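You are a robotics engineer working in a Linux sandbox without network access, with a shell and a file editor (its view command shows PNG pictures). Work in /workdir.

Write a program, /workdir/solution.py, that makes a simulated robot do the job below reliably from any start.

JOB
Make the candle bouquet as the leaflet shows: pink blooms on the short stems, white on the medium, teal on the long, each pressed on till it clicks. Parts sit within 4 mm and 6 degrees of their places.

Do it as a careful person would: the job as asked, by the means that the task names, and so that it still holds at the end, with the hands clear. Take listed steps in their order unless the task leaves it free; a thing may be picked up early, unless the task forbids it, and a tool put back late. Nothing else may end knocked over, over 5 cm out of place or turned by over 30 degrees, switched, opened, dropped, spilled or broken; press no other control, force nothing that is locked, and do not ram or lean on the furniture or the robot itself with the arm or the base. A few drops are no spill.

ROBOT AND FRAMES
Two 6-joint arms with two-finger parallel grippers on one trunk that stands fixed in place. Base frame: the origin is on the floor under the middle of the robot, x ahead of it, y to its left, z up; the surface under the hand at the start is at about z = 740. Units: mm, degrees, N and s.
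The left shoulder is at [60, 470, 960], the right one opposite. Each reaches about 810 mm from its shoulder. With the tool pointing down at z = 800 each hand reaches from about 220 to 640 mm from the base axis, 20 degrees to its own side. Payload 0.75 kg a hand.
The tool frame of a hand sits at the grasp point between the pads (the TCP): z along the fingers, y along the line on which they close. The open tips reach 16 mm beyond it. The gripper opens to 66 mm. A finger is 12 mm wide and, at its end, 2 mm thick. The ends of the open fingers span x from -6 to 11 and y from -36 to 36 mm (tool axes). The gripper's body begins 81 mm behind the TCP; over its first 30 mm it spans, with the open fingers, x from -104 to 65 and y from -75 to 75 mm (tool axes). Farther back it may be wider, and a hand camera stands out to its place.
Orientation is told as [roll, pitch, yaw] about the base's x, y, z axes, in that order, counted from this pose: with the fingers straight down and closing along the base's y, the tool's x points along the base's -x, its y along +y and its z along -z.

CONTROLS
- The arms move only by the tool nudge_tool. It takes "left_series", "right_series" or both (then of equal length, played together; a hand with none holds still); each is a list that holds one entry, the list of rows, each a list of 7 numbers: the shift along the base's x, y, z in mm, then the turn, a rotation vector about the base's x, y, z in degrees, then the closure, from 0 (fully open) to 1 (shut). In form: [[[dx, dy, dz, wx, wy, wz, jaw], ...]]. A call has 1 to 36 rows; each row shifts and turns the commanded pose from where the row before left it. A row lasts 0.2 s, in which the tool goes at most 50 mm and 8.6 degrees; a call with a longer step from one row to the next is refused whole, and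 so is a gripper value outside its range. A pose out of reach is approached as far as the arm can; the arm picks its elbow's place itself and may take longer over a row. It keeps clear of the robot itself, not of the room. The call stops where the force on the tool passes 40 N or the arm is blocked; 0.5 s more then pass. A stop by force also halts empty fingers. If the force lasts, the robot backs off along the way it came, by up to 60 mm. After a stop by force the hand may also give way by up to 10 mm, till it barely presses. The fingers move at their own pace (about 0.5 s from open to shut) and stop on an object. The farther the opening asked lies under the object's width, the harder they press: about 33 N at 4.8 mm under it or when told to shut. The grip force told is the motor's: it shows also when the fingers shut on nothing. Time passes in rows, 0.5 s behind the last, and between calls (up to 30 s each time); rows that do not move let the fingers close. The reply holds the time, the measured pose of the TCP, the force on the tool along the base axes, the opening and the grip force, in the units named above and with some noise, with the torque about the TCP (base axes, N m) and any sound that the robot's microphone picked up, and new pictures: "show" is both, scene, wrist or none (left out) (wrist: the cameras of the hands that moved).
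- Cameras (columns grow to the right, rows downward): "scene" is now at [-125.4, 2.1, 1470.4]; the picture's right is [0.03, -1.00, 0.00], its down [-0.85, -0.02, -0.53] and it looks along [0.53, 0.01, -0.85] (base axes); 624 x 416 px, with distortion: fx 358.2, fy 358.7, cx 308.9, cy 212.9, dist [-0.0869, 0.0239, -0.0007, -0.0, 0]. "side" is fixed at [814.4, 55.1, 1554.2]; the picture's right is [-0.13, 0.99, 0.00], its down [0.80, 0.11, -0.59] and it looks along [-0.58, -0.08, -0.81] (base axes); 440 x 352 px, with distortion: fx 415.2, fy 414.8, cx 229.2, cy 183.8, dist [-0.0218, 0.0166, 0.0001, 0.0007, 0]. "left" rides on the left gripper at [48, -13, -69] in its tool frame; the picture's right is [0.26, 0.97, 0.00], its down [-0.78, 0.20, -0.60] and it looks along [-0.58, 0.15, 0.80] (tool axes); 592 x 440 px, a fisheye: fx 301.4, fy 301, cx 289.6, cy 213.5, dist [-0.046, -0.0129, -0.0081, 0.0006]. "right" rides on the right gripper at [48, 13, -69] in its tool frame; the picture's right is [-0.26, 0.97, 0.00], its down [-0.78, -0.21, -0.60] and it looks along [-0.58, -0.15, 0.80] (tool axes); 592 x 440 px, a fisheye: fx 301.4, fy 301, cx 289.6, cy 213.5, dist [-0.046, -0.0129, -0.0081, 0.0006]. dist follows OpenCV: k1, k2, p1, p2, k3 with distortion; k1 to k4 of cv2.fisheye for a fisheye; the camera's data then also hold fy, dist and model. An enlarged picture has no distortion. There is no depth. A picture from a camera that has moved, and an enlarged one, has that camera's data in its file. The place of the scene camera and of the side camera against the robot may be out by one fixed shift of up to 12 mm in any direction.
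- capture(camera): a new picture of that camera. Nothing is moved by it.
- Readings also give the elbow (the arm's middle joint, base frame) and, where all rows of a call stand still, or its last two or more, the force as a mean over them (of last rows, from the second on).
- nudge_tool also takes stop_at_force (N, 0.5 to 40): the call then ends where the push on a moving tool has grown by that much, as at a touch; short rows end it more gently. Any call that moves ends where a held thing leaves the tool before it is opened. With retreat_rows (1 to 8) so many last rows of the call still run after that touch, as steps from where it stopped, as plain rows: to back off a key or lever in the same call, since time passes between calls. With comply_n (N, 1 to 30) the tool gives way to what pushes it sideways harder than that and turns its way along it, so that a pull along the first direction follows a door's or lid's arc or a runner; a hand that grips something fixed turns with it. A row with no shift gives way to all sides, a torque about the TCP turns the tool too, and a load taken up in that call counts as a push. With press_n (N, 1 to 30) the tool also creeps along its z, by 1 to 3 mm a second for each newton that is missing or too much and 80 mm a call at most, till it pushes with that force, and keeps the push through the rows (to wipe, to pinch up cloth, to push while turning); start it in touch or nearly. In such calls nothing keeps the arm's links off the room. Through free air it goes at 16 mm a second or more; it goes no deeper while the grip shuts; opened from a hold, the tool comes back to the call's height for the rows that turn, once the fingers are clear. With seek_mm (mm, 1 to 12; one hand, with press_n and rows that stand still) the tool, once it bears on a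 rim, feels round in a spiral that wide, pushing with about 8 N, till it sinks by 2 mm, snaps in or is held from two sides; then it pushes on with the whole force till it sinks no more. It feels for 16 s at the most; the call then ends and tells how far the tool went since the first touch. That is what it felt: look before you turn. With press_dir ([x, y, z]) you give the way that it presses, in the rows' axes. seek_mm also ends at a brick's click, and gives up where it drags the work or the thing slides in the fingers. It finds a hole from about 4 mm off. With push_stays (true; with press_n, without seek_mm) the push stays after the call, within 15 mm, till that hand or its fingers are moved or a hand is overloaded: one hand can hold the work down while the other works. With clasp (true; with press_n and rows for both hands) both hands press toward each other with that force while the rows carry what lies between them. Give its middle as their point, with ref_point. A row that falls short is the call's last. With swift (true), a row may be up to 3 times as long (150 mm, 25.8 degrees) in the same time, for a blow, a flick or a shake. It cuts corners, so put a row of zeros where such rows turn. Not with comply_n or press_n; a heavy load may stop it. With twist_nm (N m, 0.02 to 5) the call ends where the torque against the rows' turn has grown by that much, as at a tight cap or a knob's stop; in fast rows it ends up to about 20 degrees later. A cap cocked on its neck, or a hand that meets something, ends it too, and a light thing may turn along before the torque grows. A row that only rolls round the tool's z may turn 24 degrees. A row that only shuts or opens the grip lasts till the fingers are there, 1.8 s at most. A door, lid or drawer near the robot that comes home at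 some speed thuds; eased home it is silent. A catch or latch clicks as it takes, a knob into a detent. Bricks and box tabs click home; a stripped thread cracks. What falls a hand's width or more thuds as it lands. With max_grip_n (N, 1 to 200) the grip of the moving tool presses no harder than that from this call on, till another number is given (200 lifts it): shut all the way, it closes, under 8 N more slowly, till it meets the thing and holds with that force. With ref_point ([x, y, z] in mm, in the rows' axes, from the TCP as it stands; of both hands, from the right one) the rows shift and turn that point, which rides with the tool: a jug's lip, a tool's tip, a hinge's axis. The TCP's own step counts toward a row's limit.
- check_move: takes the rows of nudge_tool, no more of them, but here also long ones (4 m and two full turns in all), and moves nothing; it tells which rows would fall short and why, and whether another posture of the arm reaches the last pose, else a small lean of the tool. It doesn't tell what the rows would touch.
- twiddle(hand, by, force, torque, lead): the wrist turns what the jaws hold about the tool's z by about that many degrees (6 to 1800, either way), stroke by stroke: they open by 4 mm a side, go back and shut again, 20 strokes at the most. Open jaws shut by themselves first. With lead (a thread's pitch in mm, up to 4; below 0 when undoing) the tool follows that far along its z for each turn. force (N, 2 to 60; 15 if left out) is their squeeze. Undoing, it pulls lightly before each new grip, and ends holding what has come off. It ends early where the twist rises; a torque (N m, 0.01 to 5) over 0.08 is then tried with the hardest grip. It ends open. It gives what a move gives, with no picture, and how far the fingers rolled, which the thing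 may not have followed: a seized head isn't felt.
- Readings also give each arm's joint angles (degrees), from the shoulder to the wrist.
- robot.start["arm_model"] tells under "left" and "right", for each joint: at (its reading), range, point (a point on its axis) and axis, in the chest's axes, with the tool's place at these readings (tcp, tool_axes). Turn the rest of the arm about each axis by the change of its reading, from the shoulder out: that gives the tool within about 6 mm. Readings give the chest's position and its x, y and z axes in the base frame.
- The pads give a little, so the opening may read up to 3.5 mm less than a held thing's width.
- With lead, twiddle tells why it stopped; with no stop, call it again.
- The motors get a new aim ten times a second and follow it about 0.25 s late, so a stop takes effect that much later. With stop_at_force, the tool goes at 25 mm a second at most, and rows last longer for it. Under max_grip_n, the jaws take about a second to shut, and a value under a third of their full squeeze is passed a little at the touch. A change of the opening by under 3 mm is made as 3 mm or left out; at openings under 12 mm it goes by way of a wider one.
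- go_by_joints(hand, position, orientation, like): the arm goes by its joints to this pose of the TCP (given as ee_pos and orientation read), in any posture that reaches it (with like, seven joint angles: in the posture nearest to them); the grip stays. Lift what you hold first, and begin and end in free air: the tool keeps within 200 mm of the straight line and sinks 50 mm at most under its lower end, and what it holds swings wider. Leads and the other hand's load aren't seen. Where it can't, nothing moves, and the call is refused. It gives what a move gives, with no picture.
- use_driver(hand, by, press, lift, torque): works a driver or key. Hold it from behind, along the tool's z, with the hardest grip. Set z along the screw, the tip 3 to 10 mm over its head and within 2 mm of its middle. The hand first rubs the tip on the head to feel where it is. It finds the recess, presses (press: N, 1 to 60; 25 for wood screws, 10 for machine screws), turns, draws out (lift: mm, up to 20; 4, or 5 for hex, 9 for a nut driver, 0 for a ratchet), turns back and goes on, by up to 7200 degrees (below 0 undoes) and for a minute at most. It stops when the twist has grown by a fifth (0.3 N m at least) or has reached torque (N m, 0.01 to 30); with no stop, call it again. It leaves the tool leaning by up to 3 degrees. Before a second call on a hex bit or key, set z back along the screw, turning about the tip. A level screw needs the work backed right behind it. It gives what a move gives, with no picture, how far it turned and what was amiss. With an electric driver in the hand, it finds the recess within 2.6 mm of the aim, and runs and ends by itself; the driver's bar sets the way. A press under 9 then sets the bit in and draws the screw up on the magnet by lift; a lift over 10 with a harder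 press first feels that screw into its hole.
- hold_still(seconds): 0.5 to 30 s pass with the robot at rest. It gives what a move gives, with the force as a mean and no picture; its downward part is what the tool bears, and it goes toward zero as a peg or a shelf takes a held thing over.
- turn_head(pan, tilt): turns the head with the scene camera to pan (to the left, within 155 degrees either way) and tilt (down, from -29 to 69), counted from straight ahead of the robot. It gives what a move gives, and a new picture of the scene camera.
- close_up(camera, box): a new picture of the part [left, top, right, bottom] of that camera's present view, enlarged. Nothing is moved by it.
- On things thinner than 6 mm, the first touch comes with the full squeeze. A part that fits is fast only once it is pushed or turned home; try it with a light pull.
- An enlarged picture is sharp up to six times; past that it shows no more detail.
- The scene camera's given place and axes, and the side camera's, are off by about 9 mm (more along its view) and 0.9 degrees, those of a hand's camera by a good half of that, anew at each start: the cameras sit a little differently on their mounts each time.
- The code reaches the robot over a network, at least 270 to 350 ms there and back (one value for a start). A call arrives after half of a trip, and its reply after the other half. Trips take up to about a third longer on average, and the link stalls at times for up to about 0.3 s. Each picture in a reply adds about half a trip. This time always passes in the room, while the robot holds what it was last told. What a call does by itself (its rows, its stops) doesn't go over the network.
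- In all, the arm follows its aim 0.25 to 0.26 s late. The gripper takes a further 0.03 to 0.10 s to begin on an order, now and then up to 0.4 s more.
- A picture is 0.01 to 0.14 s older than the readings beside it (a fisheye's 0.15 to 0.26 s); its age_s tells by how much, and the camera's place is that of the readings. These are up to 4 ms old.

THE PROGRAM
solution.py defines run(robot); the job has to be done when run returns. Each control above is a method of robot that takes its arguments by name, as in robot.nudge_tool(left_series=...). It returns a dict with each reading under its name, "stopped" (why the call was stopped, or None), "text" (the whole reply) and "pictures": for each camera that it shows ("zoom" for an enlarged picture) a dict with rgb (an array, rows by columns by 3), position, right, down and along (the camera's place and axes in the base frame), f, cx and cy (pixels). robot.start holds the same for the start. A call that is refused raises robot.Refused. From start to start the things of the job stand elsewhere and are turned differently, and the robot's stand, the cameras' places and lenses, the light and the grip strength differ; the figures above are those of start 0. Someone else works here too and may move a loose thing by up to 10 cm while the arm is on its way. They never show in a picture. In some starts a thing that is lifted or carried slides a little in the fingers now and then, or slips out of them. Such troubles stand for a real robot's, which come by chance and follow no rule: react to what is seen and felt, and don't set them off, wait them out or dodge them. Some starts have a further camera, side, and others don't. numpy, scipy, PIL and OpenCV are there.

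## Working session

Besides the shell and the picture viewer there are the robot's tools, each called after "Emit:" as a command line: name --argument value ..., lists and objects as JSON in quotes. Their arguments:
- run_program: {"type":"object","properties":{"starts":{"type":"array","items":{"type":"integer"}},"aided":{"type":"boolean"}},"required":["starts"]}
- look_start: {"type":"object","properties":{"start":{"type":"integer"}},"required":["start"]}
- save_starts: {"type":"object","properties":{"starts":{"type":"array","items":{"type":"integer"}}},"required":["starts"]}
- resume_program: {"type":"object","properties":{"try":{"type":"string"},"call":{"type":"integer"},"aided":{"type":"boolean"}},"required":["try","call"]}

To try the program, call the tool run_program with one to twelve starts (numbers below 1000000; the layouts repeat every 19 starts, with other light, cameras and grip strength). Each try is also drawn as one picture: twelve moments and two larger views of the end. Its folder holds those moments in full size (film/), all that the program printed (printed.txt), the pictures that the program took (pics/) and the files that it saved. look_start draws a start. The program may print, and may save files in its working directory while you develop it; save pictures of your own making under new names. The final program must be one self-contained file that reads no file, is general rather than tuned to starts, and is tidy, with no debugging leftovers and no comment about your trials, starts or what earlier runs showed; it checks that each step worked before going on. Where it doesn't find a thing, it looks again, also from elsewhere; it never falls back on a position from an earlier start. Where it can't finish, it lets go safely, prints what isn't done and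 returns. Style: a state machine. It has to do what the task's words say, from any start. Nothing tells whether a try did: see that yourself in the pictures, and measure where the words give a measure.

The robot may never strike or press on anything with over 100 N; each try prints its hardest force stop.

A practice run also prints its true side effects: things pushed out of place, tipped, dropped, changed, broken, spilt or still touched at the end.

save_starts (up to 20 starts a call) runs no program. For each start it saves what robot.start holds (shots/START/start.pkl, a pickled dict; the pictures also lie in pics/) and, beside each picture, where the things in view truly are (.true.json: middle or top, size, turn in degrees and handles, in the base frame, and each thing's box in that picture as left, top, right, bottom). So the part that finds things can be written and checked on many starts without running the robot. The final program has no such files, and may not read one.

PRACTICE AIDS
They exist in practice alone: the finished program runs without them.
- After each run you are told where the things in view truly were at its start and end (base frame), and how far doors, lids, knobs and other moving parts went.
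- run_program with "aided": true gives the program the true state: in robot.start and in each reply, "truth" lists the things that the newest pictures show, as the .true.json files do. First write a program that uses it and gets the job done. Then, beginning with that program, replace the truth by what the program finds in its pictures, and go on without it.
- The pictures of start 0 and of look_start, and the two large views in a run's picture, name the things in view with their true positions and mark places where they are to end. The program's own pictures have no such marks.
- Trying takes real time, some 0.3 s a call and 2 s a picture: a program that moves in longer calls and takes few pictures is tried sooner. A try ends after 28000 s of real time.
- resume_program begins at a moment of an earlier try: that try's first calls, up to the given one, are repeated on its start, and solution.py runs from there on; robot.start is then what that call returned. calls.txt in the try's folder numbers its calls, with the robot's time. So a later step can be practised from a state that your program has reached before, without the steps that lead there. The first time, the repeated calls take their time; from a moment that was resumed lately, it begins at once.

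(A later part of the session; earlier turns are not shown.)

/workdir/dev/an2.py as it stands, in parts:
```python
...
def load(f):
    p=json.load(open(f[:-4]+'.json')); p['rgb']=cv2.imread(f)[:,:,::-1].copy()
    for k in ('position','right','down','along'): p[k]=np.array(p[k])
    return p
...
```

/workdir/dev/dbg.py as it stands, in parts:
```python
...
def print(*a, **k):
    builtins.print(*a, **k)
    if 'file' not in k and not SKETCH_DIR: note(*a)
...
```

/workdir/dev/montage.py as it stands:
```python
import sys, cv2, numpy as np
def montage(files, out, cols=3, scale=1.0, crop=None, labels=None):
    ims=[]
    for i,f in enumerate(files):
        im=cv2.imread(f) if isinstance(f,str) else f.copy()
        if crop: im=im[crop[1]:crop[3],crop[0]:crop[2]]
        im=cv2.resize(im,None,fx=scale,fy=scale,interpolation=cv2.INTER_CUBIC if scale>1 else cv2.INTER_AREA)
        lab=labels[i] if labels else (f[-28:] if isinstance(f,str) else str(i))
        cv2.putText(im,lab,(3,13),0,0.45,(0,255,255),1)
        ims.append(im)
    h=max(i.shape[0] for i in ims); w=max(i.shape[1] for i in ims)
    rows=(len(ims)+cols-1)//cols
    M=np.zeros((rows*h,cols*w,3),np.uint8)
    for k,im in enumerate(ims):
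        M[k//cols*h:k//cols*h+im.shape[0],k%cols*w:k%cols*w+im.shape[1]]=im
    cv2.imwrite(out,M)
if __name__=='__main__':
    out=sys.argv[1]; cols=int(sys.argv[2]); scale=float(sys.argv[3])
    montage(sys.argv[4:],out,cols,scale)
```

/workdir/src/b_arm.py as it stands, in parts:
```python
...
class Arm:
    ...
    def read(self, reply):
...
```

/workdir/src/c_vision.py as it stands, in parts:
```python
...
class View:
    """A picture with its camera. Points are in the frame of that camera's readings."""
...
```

View /tmp/m.png

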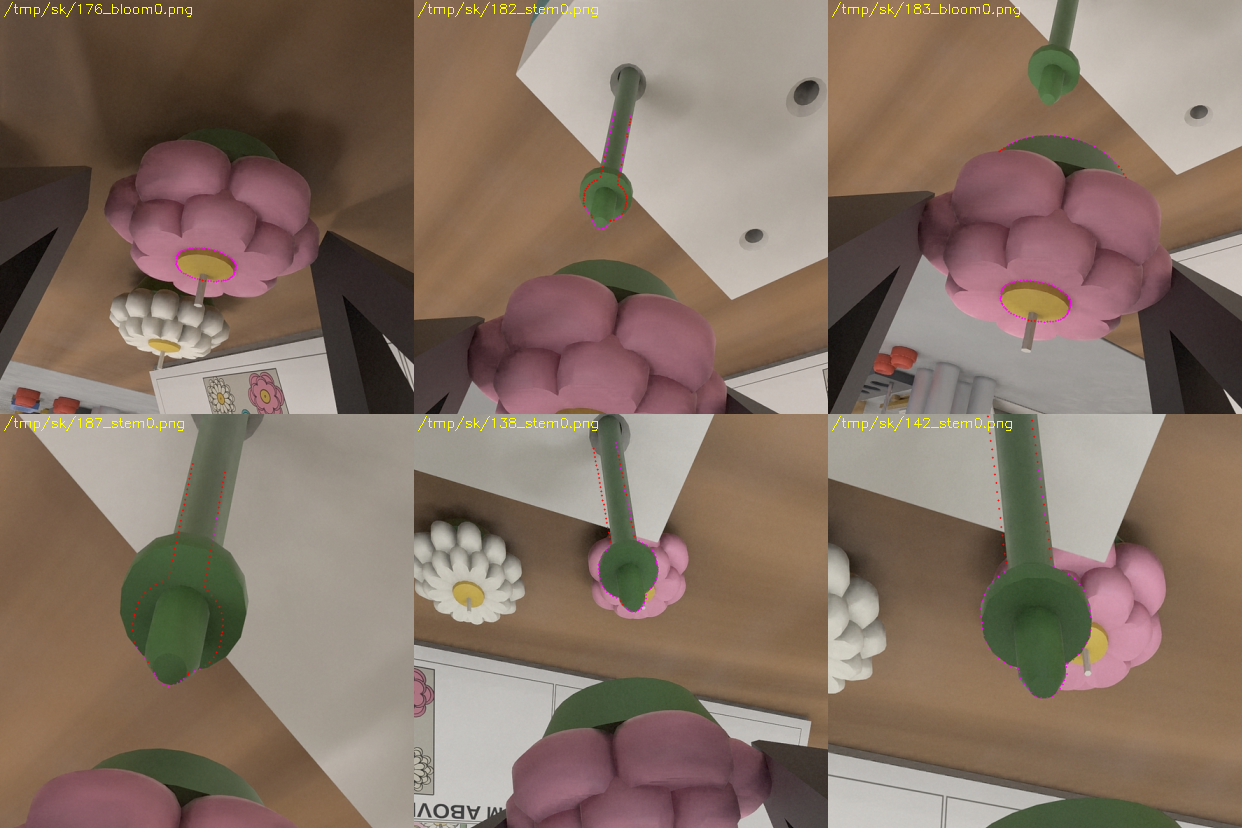

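```bash
cd /workdir && cat > dev/pic.py <<'E'
exec(open('/workdir/dev/an2.py').read())
def pic_of(run,call):
    log=pickle.load(open(run+'/log.pkl','rb')); nums=sorted({int(os.path.basename(f).split('_')[0]) for f in glob.glob(run+'/pics/*.png')})
    for i,(n,kw,r) in enumerate(log):
        if isinstance(r,dict) and r['pictures']:
            k=nums.pop(0)
            if i==call:
                c,p=next(iter(r['pictures'].items())); p['rgb']=cv2.imread(f'{run}/pics/{k:03d}_{c}.png')[:,:,::-1].copy(); return p
E
cat > /tmp/t.py <<'E'
exec(open('/workdir/dev/pic.py').read())
for call,row,cols in ((138,80,range(250,320,4)),(142,100,range(225,345,6)),(187,90,range(255,365,6))):
    v=View(pic_of('runs/013_start2',call)); print(call,[(int(v.hsv[0][row,c]),round(float(v.hsv[1][row,c]),2),int(v.hsv[2][row,c])) for c in cols])
E
python3 /tmp/t.py; grep -E "\] (stem|bloom) " runs/013_start18/notes.txt | awk '{for(i=1;i<=NF;i++) if($i ~ /\]$/ && i>3){printf "%s:%s ", substr($3,1,1), $(i+2); break}}'; echo; grep -E "truth above|held change|sink|move |press.*snap" runs/013_start18/notes.txt
```

```text
138 [(41, 0.07, 142), (42, 0.08, 147), (44, 0.08, 146), (42, 0.09, 145), (45, 0.08, 143), (82, 0.19, 77), (95, 0.25, 67), (100, 0.28, 60), (99, 0.34, 56), (101, 0.32, 58), (97, 0.31, 63), (101, 0.27, 65), (92, 0.21, 73), (82, 0.15, 89), (48, 0.08, 154), (44, 0.08, 154), (42, 0.08, 159), (50, 0.07, 158)]
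142 [(47, 0.1, 147), (45, 0.1, 148), (41, 0.1, 148), (44, 0.09, 149), (88, 0.21, 84), (92, 0.28, 69), (97, 0.33, 62), (98, 0.36, 58), (102, 0.38, 56), (99, 0.35, 57), (101, 0.37, 58), (98, 0.31, 62), (94, 0.31, 68), (85, 0.24, 75), (68, 0.17, 95), (40, 0.09, 150), (38, 0.09, 153), (39, 0.08, 155), (43, 0.08, 156), (45, 0.07, 157)]
187 [(33, 0.13, 141), (35, 0.14, 137), (59, 0.15, 106), (79, 0.25, 74), (74, 0.24, 75), (76, 0.27, 69), (76, 0.28, 61), (77, 0.27, 58), (75, 0.25, 57), (72, 0.27, 59), (78, 0.24, 64), (75, 0.23, 72), (71, 0.2, 77), (74, 0.22, 78), (35, 0.15, 128), (33, 0.15, 129), (32, 0.16, 128), (32, 0.15, 128), (33, 0.16, 126)]
s:0.87 s:0.91 s:0.87 s:0.8 s:0.89 s:0.79 s:0.87 s:0.82 s:0.89 s:0.62 s:0.63 s:0.67 s:0.5 s:0.67 s:0.71 s:0.93 s:1.0 s:0.98 s:0.57 b:0.97 b:0.96 b:0.78 s:0.58 b:0.86 s:0.69 s:0.58 b:0.97 b:0.97 b:0.9 s:0.62 b:0.64 s:0.6 s:0.57 s:0.56 s:0.55 s:0.65 s:0.76 s:0.67 s:0.99 s:0.98 s:0.98 s:0.98 s:0.96 s:0.96 s:0.93 s:0.94 s:0.89 s:0.67 s:0.96 s:0.79 s:0.88 s:0.77 s:0.71 s:0.81 b:0.97 b:0.96 b:0.93 s:0.86 b:0.69 s:0.7 s:0.72 s:0.69 b:0.96 b:0.96 b:0.67 b:0.64 s:0.84 b:0.64 s:0.72 s:0.77 s:0.99 s:0.91 s:0.8 s:0.73 s:1.0 s:0.99 s:0.8 s:0.76 s:0.67 s:0.83 b:0.9 b:0.96 b:0.68 s:0.75 b:0.83 s:0.69 s:0.72 
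[21 39s] move short right ('slot', 0) 3 40.0 53.3 78.58 0.97
[34 86s] held change [-3.52 -0.26  2.3  -0.02 -1.83 -0.04]
[46 103s] sink -10.0 [-0.52 -0.69  1.75] [0.6 0.7 2.5]
[49 108s] sink -34.0 [-1.12 -1.32 -0.95] [-0.6  0.4  1.9]
[60 123s] move short left ('slot', 1) 1 30.0 -11.53 13.93 1.77
[74 152s] held change [ 3.08  0.39 -2.54  0.21  2.03 -0.15]
[87 171s] sink -10.0 [-0.46  0.28  1.92] [-0.4 -1.4  3.1]
[90 175s] sink -34.0 [-0.18  0.07  0.62] [ 0.5 -1.4  3.3]
[101 192s] move pink right ('loose', 4) 1 40.0 51.6 56.63 0.81
[114 223s] held change [-3.26 -0.15  3.47  0.01 -2.45 -0.02]
[120 231s]    truth above [ 1.  0. 72.] tilts 1 0 world err [-0.16  5.08 -1.98]
[127 245s] press 19.0 [-0.13 -0.45  0.23  0.26 -0.13 -0.26] [ 1.92  2.91 24.01] snap
[136 258s] move pink right ('loose', 3) 3 35.0 97.66 48.59 0.8
[149 286s] held change [-2.12 -0.15  1.77 -0.59 -1.14  0.45]
[158 297s]    truth above [ 1.  2. 73.] tilts 2 0 world err [-0.48  5.55 -0.72]
[165 312s] press 19.0 [ 0.44 -0.15  0.89  0.15 -0.01 -0.11] [-0.5  -1.96 22.75] snap
[174 324s] move medium left ('slot', 2) 2 30.0 -12.38 -87.61 0.46
[189 358s] held change [-11.21   1.59   6.14  -0.36  -6.39   0.27]
[203 379s] sink -10.0 [-0.88 -0.18 -0.33] [ 1.3 -1.3  2.1]
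[206 383s] sink -34.0 [-0.1   0.19  1.67] [ 0.4 -0.2  3.3]
[217 399s] move medium left ('slot', 3) 4 30.0 -63.77 -47.99 0.34
[231 427s] held change [ 2.04  1.08 -1.28 -0.4   0.85  0.29]
[245 447s] sink -10.0 [-0.5  -0.04  1.67] [ 1.4 -1.5  3.1]
[248 451s] sink -34.0 [-0.5  -0.14  0.67] [ 0.3 -0.1  3. ]
[259 467s] move white left ('loose', 2) 4 35.0 -98.09 -42.98 0.79
[272 495s] held change [-1.96  0.46  3.01  0.09 -0.58 -0.07]
[279 504s]    truth above [ 1. -1. 88.] tilts 1 0 world err [-0.14 -3.15  3.38]
[285 516s] press 16.0 [-0.23  0.25  0.17 -0.01  0.13 -0.06] [-1.95  1.83 17.93] snap
[294 527s] move white right ('loose', 0) 2 35.0 77.73 55.0 0.82
[310 559s] held change [-2.05 -0.03  1.56 -1.58 -1.72  1.12]
[315 565s]    truth above [ 2.  2. 89.] tilts 3 0 world err [ 0.62  4.78 -0.49]
[321 578s] press 16.0 [ 2.78 -1.96  0.64  0.22 -0.05 -0.  ] [ 0.74 -0.46 17.88] snap
[330 590s] move long left ('slot', 4) 0 35.0 -55.64 -62.67 2.13
[344 616s] held change [ 6.57  0.66 -4.14  0.17  4.49 -0.16]
[359 637s] sink -10.0 [-1.09  0.67  1.09] [ 1.1 -0.5  2.8]
[362 640s] sink -16.0 [-1.57  1.33 -0.62] [ 0.2 -0.4  2. ]
[373 655s] move teal left ('loose', 0) 0 40.0 -82.0 -57.67 0.73
[389 686s] held change [-3.72  0.55  3.69 -0.61 -4.16  0.54]
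[395 694s]    truth above [  1.   0. 103.] tilts 1 0 world err [ 0.24 -2.77  3.9 ]
[402 708s] press 19.0 [ 0.6   0.75  0.18 -0.12 -0.21 -0.18] [ 0.53 -0.14 22.94] snap
```

```bash
cd /workdir && cat dev/e6.py; cat > /tmp/t.py <<'E'
exec(open('/workdir/dev/pic.py').read())
ims=[]
for call in (176,183):
    p=pic_of('runs/013_start2',call); im=np.ascontiguousarray(p['rgb'][:,:,::-1])
    c={176:(295,380),183:(297,430)}[call]
    ims.append(cv2.resize((255*(im[c[1]-60:c[1]+90,c[0]-75:c[0]+75]/255.)**.7).astype(np.uint8),None,fx=4,fy=4,interpolation=cv2.INTER_CUBIC))
montage(ims,'/tmp/m.png',2)
# colour of the planter's top in all cameras
for s in range(19):
    out=[]
    for cam in ('scene','left','right'):
        f=f'shots/{s}/pics/000_{cam}.png'; T=[t for t in json.load(open(f[:-4]+'.true.json'))['things'] if t['name'].startswith('planter')]
        st=pickle.load(open(f'shots/{s}/start.pkl','rb')); v=View(st['pictures'][cam])
        if not T: out.append(None); continue
        b=T[0]['box']; px=v.rgb[max(b[1],0):b[3],max(b[0],0):b[2]].reshape(-1,3); px=px[px.min(1)>np.percentile(px.min(1),80)]; m=px.mean(0); out.append((round(float(m[0]/m[1]),2),round(float(m[2]/m[1]),2),int(m[1])))
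    print(s,out)
E
python3 /tmp/t.py
```

```text
class Start:
    def __init__(s,robot):
        s.r=robot; s.start=robot.hold_still(seconds=0.5)
    def __getattr__(s,k): return getattr(s.r,k)
def run(robot):
    print(list(robot.start)); robot=Start(robot)
    L,R=Hand(robot,'left'),Hand(robot,'right'); R.jaw=1
    L.mount=Pose([-1.91,0.91,-9.52],rot([0.22,-0.12,-0.32])); R.mount=Pose([1.66,-3.9,-8.6],rot([-0.03,-0.26,0.26]))
    H=np.array([402,22,854.])
    def side():
        L.look(); L.zoom([H+[0,-8,-10],H+[0,-8,40]],25)
    def pink():
        r=robot.capture(camera='right'); t=[x for x in truth(r,'pink') if x[0][2]>800]; print('   ',t,truth(r,'short'),truth(r,'planter')); return np.array(t[0][0])
    for dz in (25,18):
        R.settle(R.pose.shifted(H+[0,0,dz]-pink())); say(R,'hover')
    pink(); side()
    R.line(R.pose.shifted(-9*UP),stride=4); say(R,'down'); pink(); side()
    for n in (8,15,25,30):
        R.play([np.zeros(6)]*10,press_n=n,press_dir=[0,0,-1]); say(R,f'press{n}'); print(R.reply['text']); pink(); side()
        if 'click' in R.reply['text']: break
    R.grip(66); say(R,'open'); pink(); side()
    R.line(R.pose.shifted(-50*R.pose.R[:,2])); pink(); side()
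0 [(1.04, 0.94, 219), (1.02, 0.98, 223), (1.08, 0.92, 227)]
1 [(1.06, 0.96, 219), (1.05, 0.95, 218), (1.03, 0.96, 241)]
2 [(1.05, 0.96, 162), (1.2, 0.84, 95), (1.01, 0.97, 216)]
3 [(0.99, 0.99, 243), (0.99, 0.99, 218), (1.0, 1.0, 254)]Traceback (most recent call last):
  File "/tmp/t.py", line 15, in <module>
    b=T[0]['box']; px=v.rgb[max(b[1],0):b[3],max(b[0],0):b[2]].reshape(-1,3); px=px[px.min(1)>np.percentile(px.min(1),80)]; m=px.mean(0); out.append((round(float(m[0]/m[1]),2),round(float(m[2]/m[1]),2),int(m[1])))
      ~~~~^^^^^^^
KeyError: 'box'
```

View /tmp/m.png

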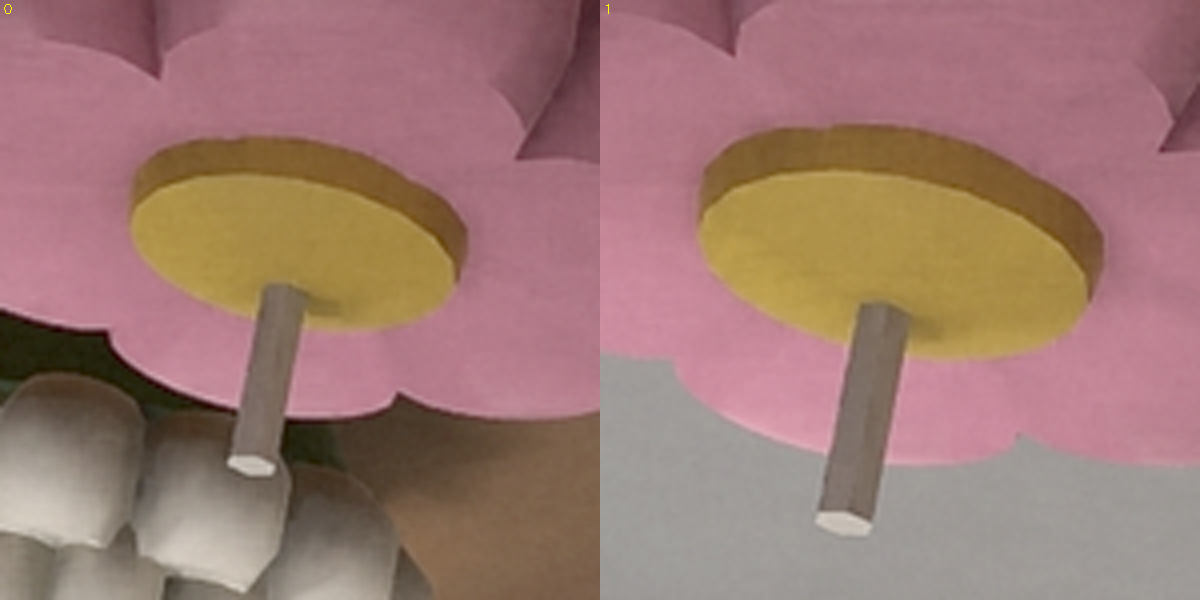

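```bash
cd /workdir && wc -l src/*.py dev/*.py && ls runs
```

```text
    90 src/a_head.py
   155 src/b_arm.py
   280 src/c_vision.py
   139 src/d_parts.py
    96 src/e_scene.py
   289 src/f_plan.py
   190 src/g_eyes.py
   376 src/h_job.py
    25 dev/a2.py
    64 dev/a3.py
    37 dev/an.py
    33 dev/an2.py
    77 dev/base.py
     7 dev/common.py
    63 dev/dbg.py
    16 dev/e1.py
    33 dev/e2.py
    23 dev/e3.py
    43 dev/e4.py
    22 dev/e5.py
    22 dev/e6.py
    42 dev/e7.py
    22 dev/e8.py
    14 dev/e9.py
    19 dev/montage.py
     8 dev/pic.py
    31 dev/plantest.py
    22 dev/replay.py
  2238 total
002_start4
003_start4
004_start18
005_start18
006_start18
007_start18
008_start18
009_start18
009_start5
010_start18
011_start19
011_start20
011_start21
011_start22
011_start23
011_start24
011_start25
011_start26
011_start27
011_start28
011_start29
011_start30
012_start18
013_start18
013_start2
013_start5
```

```bash
cd /workdir && cat src/a_head.py src/b_arm.py
```

```text
"""Builds the candle bouquet: stems into the planter, blooms onto the stems, in the leaflet's order."""
import copy
import enum
import itertools

import cv2
import numpy as np
from scipy.ndimage import map_coordinates
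from scipy.spatial.transform import Rotation

# ---------------------------------------------------------------- small geometry (mm, degrees)

UP = np.array([0.0, 0.0, 1.0])
TOOL_DOWN = np.diag([-1.0, 1.0, -1.0])


def rot(vector):
    return cv2.Rodrigues(np.radians(np.asarray(vector, float)))[0]


def rotvec(matrix):
    return np.degrees(Rotation.from_matrix(matrix).as_rotvec())


def unit(v):
    return v / np.maximum(np.linalg.norm(v, axis=-1, keepdims=True), 1e-9)


def wrap(angle, period=360.0):
    return (angle + period / 2) % period - period / 2


def heading(azimuth):
    angle = np.radians(azimuth)
    return np.stack([np.cos(angle), np.sin(angle), 0 * angle], axis=-1)


def azimuth_of(v):
    return np.degrees(np.arctan2(v[1], v[0]))


def angle_between(a, b):
    return np.degrees(np.arccos(np.clip(unit(a) @ unit(b), -1, 1)))


def turn_onto(a, b):
    """The smallest rotation that takes direction a to direction b."""
    return rot(unit(np.cross(a, b)) * angle_between(a, b))


def attitude(azimuth, tilt):
    """Tool axes with level jaws and the fingers leaning by tilt from straight down toward azimuth."""
    azimuth, tilt = np.broadcast_arrays(azimuth, np.radians(tilt))
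    fingers = np.sin(tilt)[..., None] * heading(azimuth) - np.cos(tilt)[..., None] * UP
    jaws = heading(azimuth + 90.0)
    return np.stack([np.cross(jaws, fingers), jaws, fingers], axis=-1)


class Pose:
    """A rigid placement: a @ b chains placements, a(points) maps points."""

    def __init__(self, p=(0, 0, 0), R=np.eye(3)):
        self.p, self.R = np.array(p, float), np.array(R, float)

    def __matmul__(self, other):
        return Pose(self(other.p), self.R @ other.R)

    def __call__(self, points):
        return np.asarray(points, float) @ self.R.T + self.p

    def inv(self):
        return Pose(-self.p @ self.R, self.R.T)

    def shifted(self, d):
        return Pose(self.p + d, self.R)

    def nudged(self, x):
        """Shifted by x[:3] and turned about its own origin by x[3:], along the outer axes."""
        return Pose(self.p + x[:3], rot(x[3:6]) @ self.R)

    def turned(self, R):
        return Pose(self.p, R @ self.R)

    def minus(self, other):
        return np.r_[self.p - other.p, rotvec(self.R @ other.R.T)]


class Trouble(Exception):
    """A step didn't work; it may be tried again."""


# ---------------------------------------------------------------- arms

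HANDS = ("left", "right")
SIDE = {"left": 1.0, "right": -1.0}
OTHER = {"left": "right", "right": "left"}
SHOULDER = {"left": np.array([60.0, 470.0, 960.0]), "right": np.array([60.0, -470.0, 960.0])}
UPPER_ARM, FOREARM, HAND_LENGTH, ELBOW_OFFSET = 305.85, 300.0, 199.7, 11.23
LONGEST_REACH = 589.0
FLANGE = np.array([[0.0, 0.0, 1.0], [0.0, 1.0, 0.0], [-1.0, 0.0, 0.0]])
JOINT_LOW = np.array([-165.0, -95.0, 15.0, -160.0, 10.0, -165.0])
JOINT_HIGH = np.array([165.0, 68.5, 165.0, 160.0, 117.0, 165.0])
FRICTION_BAND = np.array([0.16, 0.68, 0.43, 0.15, 0.2, 0.18])
STIFFNESS = np.array([1.15, 4.2, 6.4, 0.6, 1.8, 0.6])  # N m per degree
FULL_OPENING = 66.0


def elbow_of(hand, q):
    waist, lean = np.radians(-SIDE[hand] * q[..., 0]), np.radians(q[..., 1] + ELBOW_OFFSET)
    return SHOULDER[hand] + UPPER_ARM * np.stack([np.cos(waist) * np.sin(lean), np.sin(waist) * np.sin(lean), np.cos(lean)], axis=-1)


def wrist_of(pose):
    return pose.p - HAND_LENGTH * pose.R[..., 2]


def spare_reach(hand, pose):
    return LONGEST_REACH - np.linalg.norm(wrist_of(pose) - SHOULDER[hand], axis=-1)


def forward(hand, q):
    """The tool's pose at joint angles q."""
    s = SIDE[hand]
    forearm = rot([0, 0, -s * q[0]]) @ rot([0, q[1] + q[2] - 90, 0])
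    R = forearm @ rot([-s * q[3], 0, 0]) @ rot([0, q[4], 0]) @ rot([-s * q[5], 0, 0]) @ FLANGE
    return Pose(elbow_of(hand, q) + FOREARM * forearm[:, 0] + HAND_LENGTH * R[:, 2], R)


def inverse(hand, pose):
    """Joint angles for one pose or many, with the elbow up and the wrist bent forward; NaN beyond the arm's length."""
    s, w = SIDE[hand], wrist_of(pose) - SHOULDER[hand]
    d = np.linalg.norm(w, axis=-1)
    d = np.where((d > 30) & (d < UPPER_ARM + FOREARM), d, np.nan)
    waist = np.arctan2(w[..., 1], w[..., 0])
    lean = np.arctan2(np.hypot(w[..., 0], w[..., 1]), w[..., 2]) - np.arccos((UPPER_ARM**2 + d * d - FOREARM**2) / (2 * UPPER_ARM * d))
    bend = np.arccos((d * d - UPPER_ARM**2 - FOREARM**2) / (2 * UPPER_ARM * FOREARM))
    across = np.stack([-np.sin(waist), np.cos(waist), 0 * waist], axis=-1)
    along = np.stack([np.cos(waist) * np.sin(lean + bend), np.sin(waist) * np.sin(lean + bend), np.cos(lean + bend)], axis=-1)
    M = np.stack([along, across, np.cross(along, across)], axis=-2) @ pose.R @ FLANGE.T
    q = np.stack([-s * waist, lean, bend, -s * np.arctan2(M[..., 1, 0], -M[..., 2, 0]),
                  np.arccos(np.clip(M[..., 0, 0], -1, 1)), -s * np.arctan2(M[..., 0, 1], M[..., 0, 2])], axis=-1)
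    return np.degrees(q) + [0, -ELBOW_OFFSET, ELBOW_OFFSET, 0, 0, 0]


def reaches(hand, pose):
    q = inverse(hand, pose)
    return np.all((q > JOINT_LOW) & (q < JOINT_HIGH), axis=-1) & (spare_reach(hand, pose) > 0)


class Arm:
    """One arm. Its joints are springs that stick, so commands lead them by a friction band and by the load."""

    def __init__(self, robot, name):
        self.robot, self.name = robot, name
        self.band, self.slack = FRICTION_BAND.copy(), np.zeros(6)
        self.opening, self.sounds = FULL_OPENING, ""
        self.read(robot.start)

    def read(self, reply):
        key = self.name + "_"
        turn = Rotation.from_euler("xyz", reply[key + "orientation"], degrees=True).as_matrix()
        self.pose = Pose(reply[key + "ee_pos"], turn @ TOOL_DOWN)
        told = np.array(reply[key + "joint angles"])[[0, 1, 3, 4, 5, 6]]
        exact = inverse(self.name, self.pose)
        self.q = exact if np.abs(exact - told).max() < 1.0 else told
        self.width = reply[key + "grip_width"]
        self.force = np.array(reply.get(key + "mean force", reply[key + "force"]))
        self.sounds += str(reply.get("heard", ""))
        return reply

    def play(self, rows):
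        """A move that is cut short leaves the command at the measured pose."""
        rows = [[float(v) for v in row] + [1 - self.opening / FULL_OPENING] for row in rows]
        try:
            reply = self.read(self.robot.nudge_tool(**{self.name + "_series": [rows]}))
        except self.robot.Refused as refusal:
            raise Trouble(f"the {self.name} arm's move was refused: {refusal}")
        if reply["stopped"] or any("out of reach" in key for key in reply):
            self.slack = np.zeros(6)
            raise Trouble(f"the {self.name} arm's move ended early: {reply['stopped'] or 'out of reach'}")

    def grip(self, opening):
        if opening != self.opening or abs(self.width - opening) > 3:
            self.opening = opening
            self.play([np.zeros(6)] * 2)

    def follow(self, path):
        """Goes through these joint angles, one to a row, and learns from where it ends."""
        if np.isnan(path).any():
            raise Trouble(f"the {self.name} arm doesn't reach")
        q, slack = self.q, self.slack
        command, rows = forward(self.name, q + slack), []
        for previous, waypoint in zip([q, *path], path):
            slack = np.where(np.abs(waypoint - previous) > 0.02 / len(path), self.band * np.sign(waypoint - previous), slack)
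            following = forward(self.name, waypoint + slack)
            rows.append(following.minus(command))
            command = following
        self.play(rows + [np.zeros(6)])
        lead, moved = path[-1] + slack - self.q, np.abs(self.q - q) > 0.12
        surprise = np.clip(lead - slack, -0.4, 0.4) * moved * (np.abs(path[-1] - q).max() < 12)
        self.band = np.clip(self.band + 0.15 * surprise * np.sign(slack) * (slack * self.slack < -0.5 * self.band**2),
                            0.4 * FRICTION_BAND, 2.5 * FRICTION_BAND)
        self.slack = np.where(moved, slack + 0.4 * surprise, np.clip(lead, -1.3 * self.band, 1.3 * self.band))

    def swing(self, q):
        """Turns all joints evenly to these angles."""
        poses = [forward(self.name, waypoint) for waypoint in np.linspace(self.q, q, 11)]
        count = 10 * max(rows_for(b.minus(a), 25.0, 5.0) for a, b in zip(poses, poses[1:]))
        path = np.linspace(self.q, q, int(count) + 3)[1:]
        for part in np.array_split(path, len(path) // 35 + 1):
            self.follow(part)

    def line(self, goal, stride=16.0):
        """Goes straight to a pose, by stride mm a row."""
        way = goal.minus(self.pose)
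        count = int(np.clip(np.ceil(rows_for(way, stride, 3.0)), 2, 35))
        self.follow(np.array([inverse(self.name, self.pose.nudged(way * step / count)) for step in range(1, count + 1)]))

    def settle(self, goal, within, stride=16.0):
        for _ in range(3):
            self.line(goal, stride)
            miss = goal.minus(self.pose)
            if np.linalg.norm(miss[:3] * [1, 1, 0.5]) < within and np.linalg.norm(miss[3:]) < max(within, 1.0):
                break

    def lean(self, command):
        """Moves the command from where it leads the joints now to these joint angles."""
        self.play([forward(self.name, command).minus(forward(self.name, self.q + self.slack)) / 3] * 3 + [np.zeros(6)] * 2)
        self.slack = command - self.q

    def push(self, aim, force):
        """Bears straight down with about this force, at the place and in the attitude of aim."""
        q = inverse(self.name, Pose([*aim.p[:2], self.pose.p[2]], aim.R))
        pose = forward(self.name, q)
        levers = np.array([forward(self.name, q + 0.01 * e).p[2] - pose.p[2] for e in np.eye(6)]) * np.degrees(0.1)
        sinking = inverse(self.name, pose.shifted(-2 * UP)) - q
        self.lean(q - force * levers / STIFFNESS + self.band * np.clip(sinking / 0.05, -1, 1))

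    def relax(self):
        self.lean(self.q)


def rows_for(way, stride, turn):
    return max(np.linalg.norm(way[:3]) / stride, np.linalg.norm(way[3:]) / turn)
```

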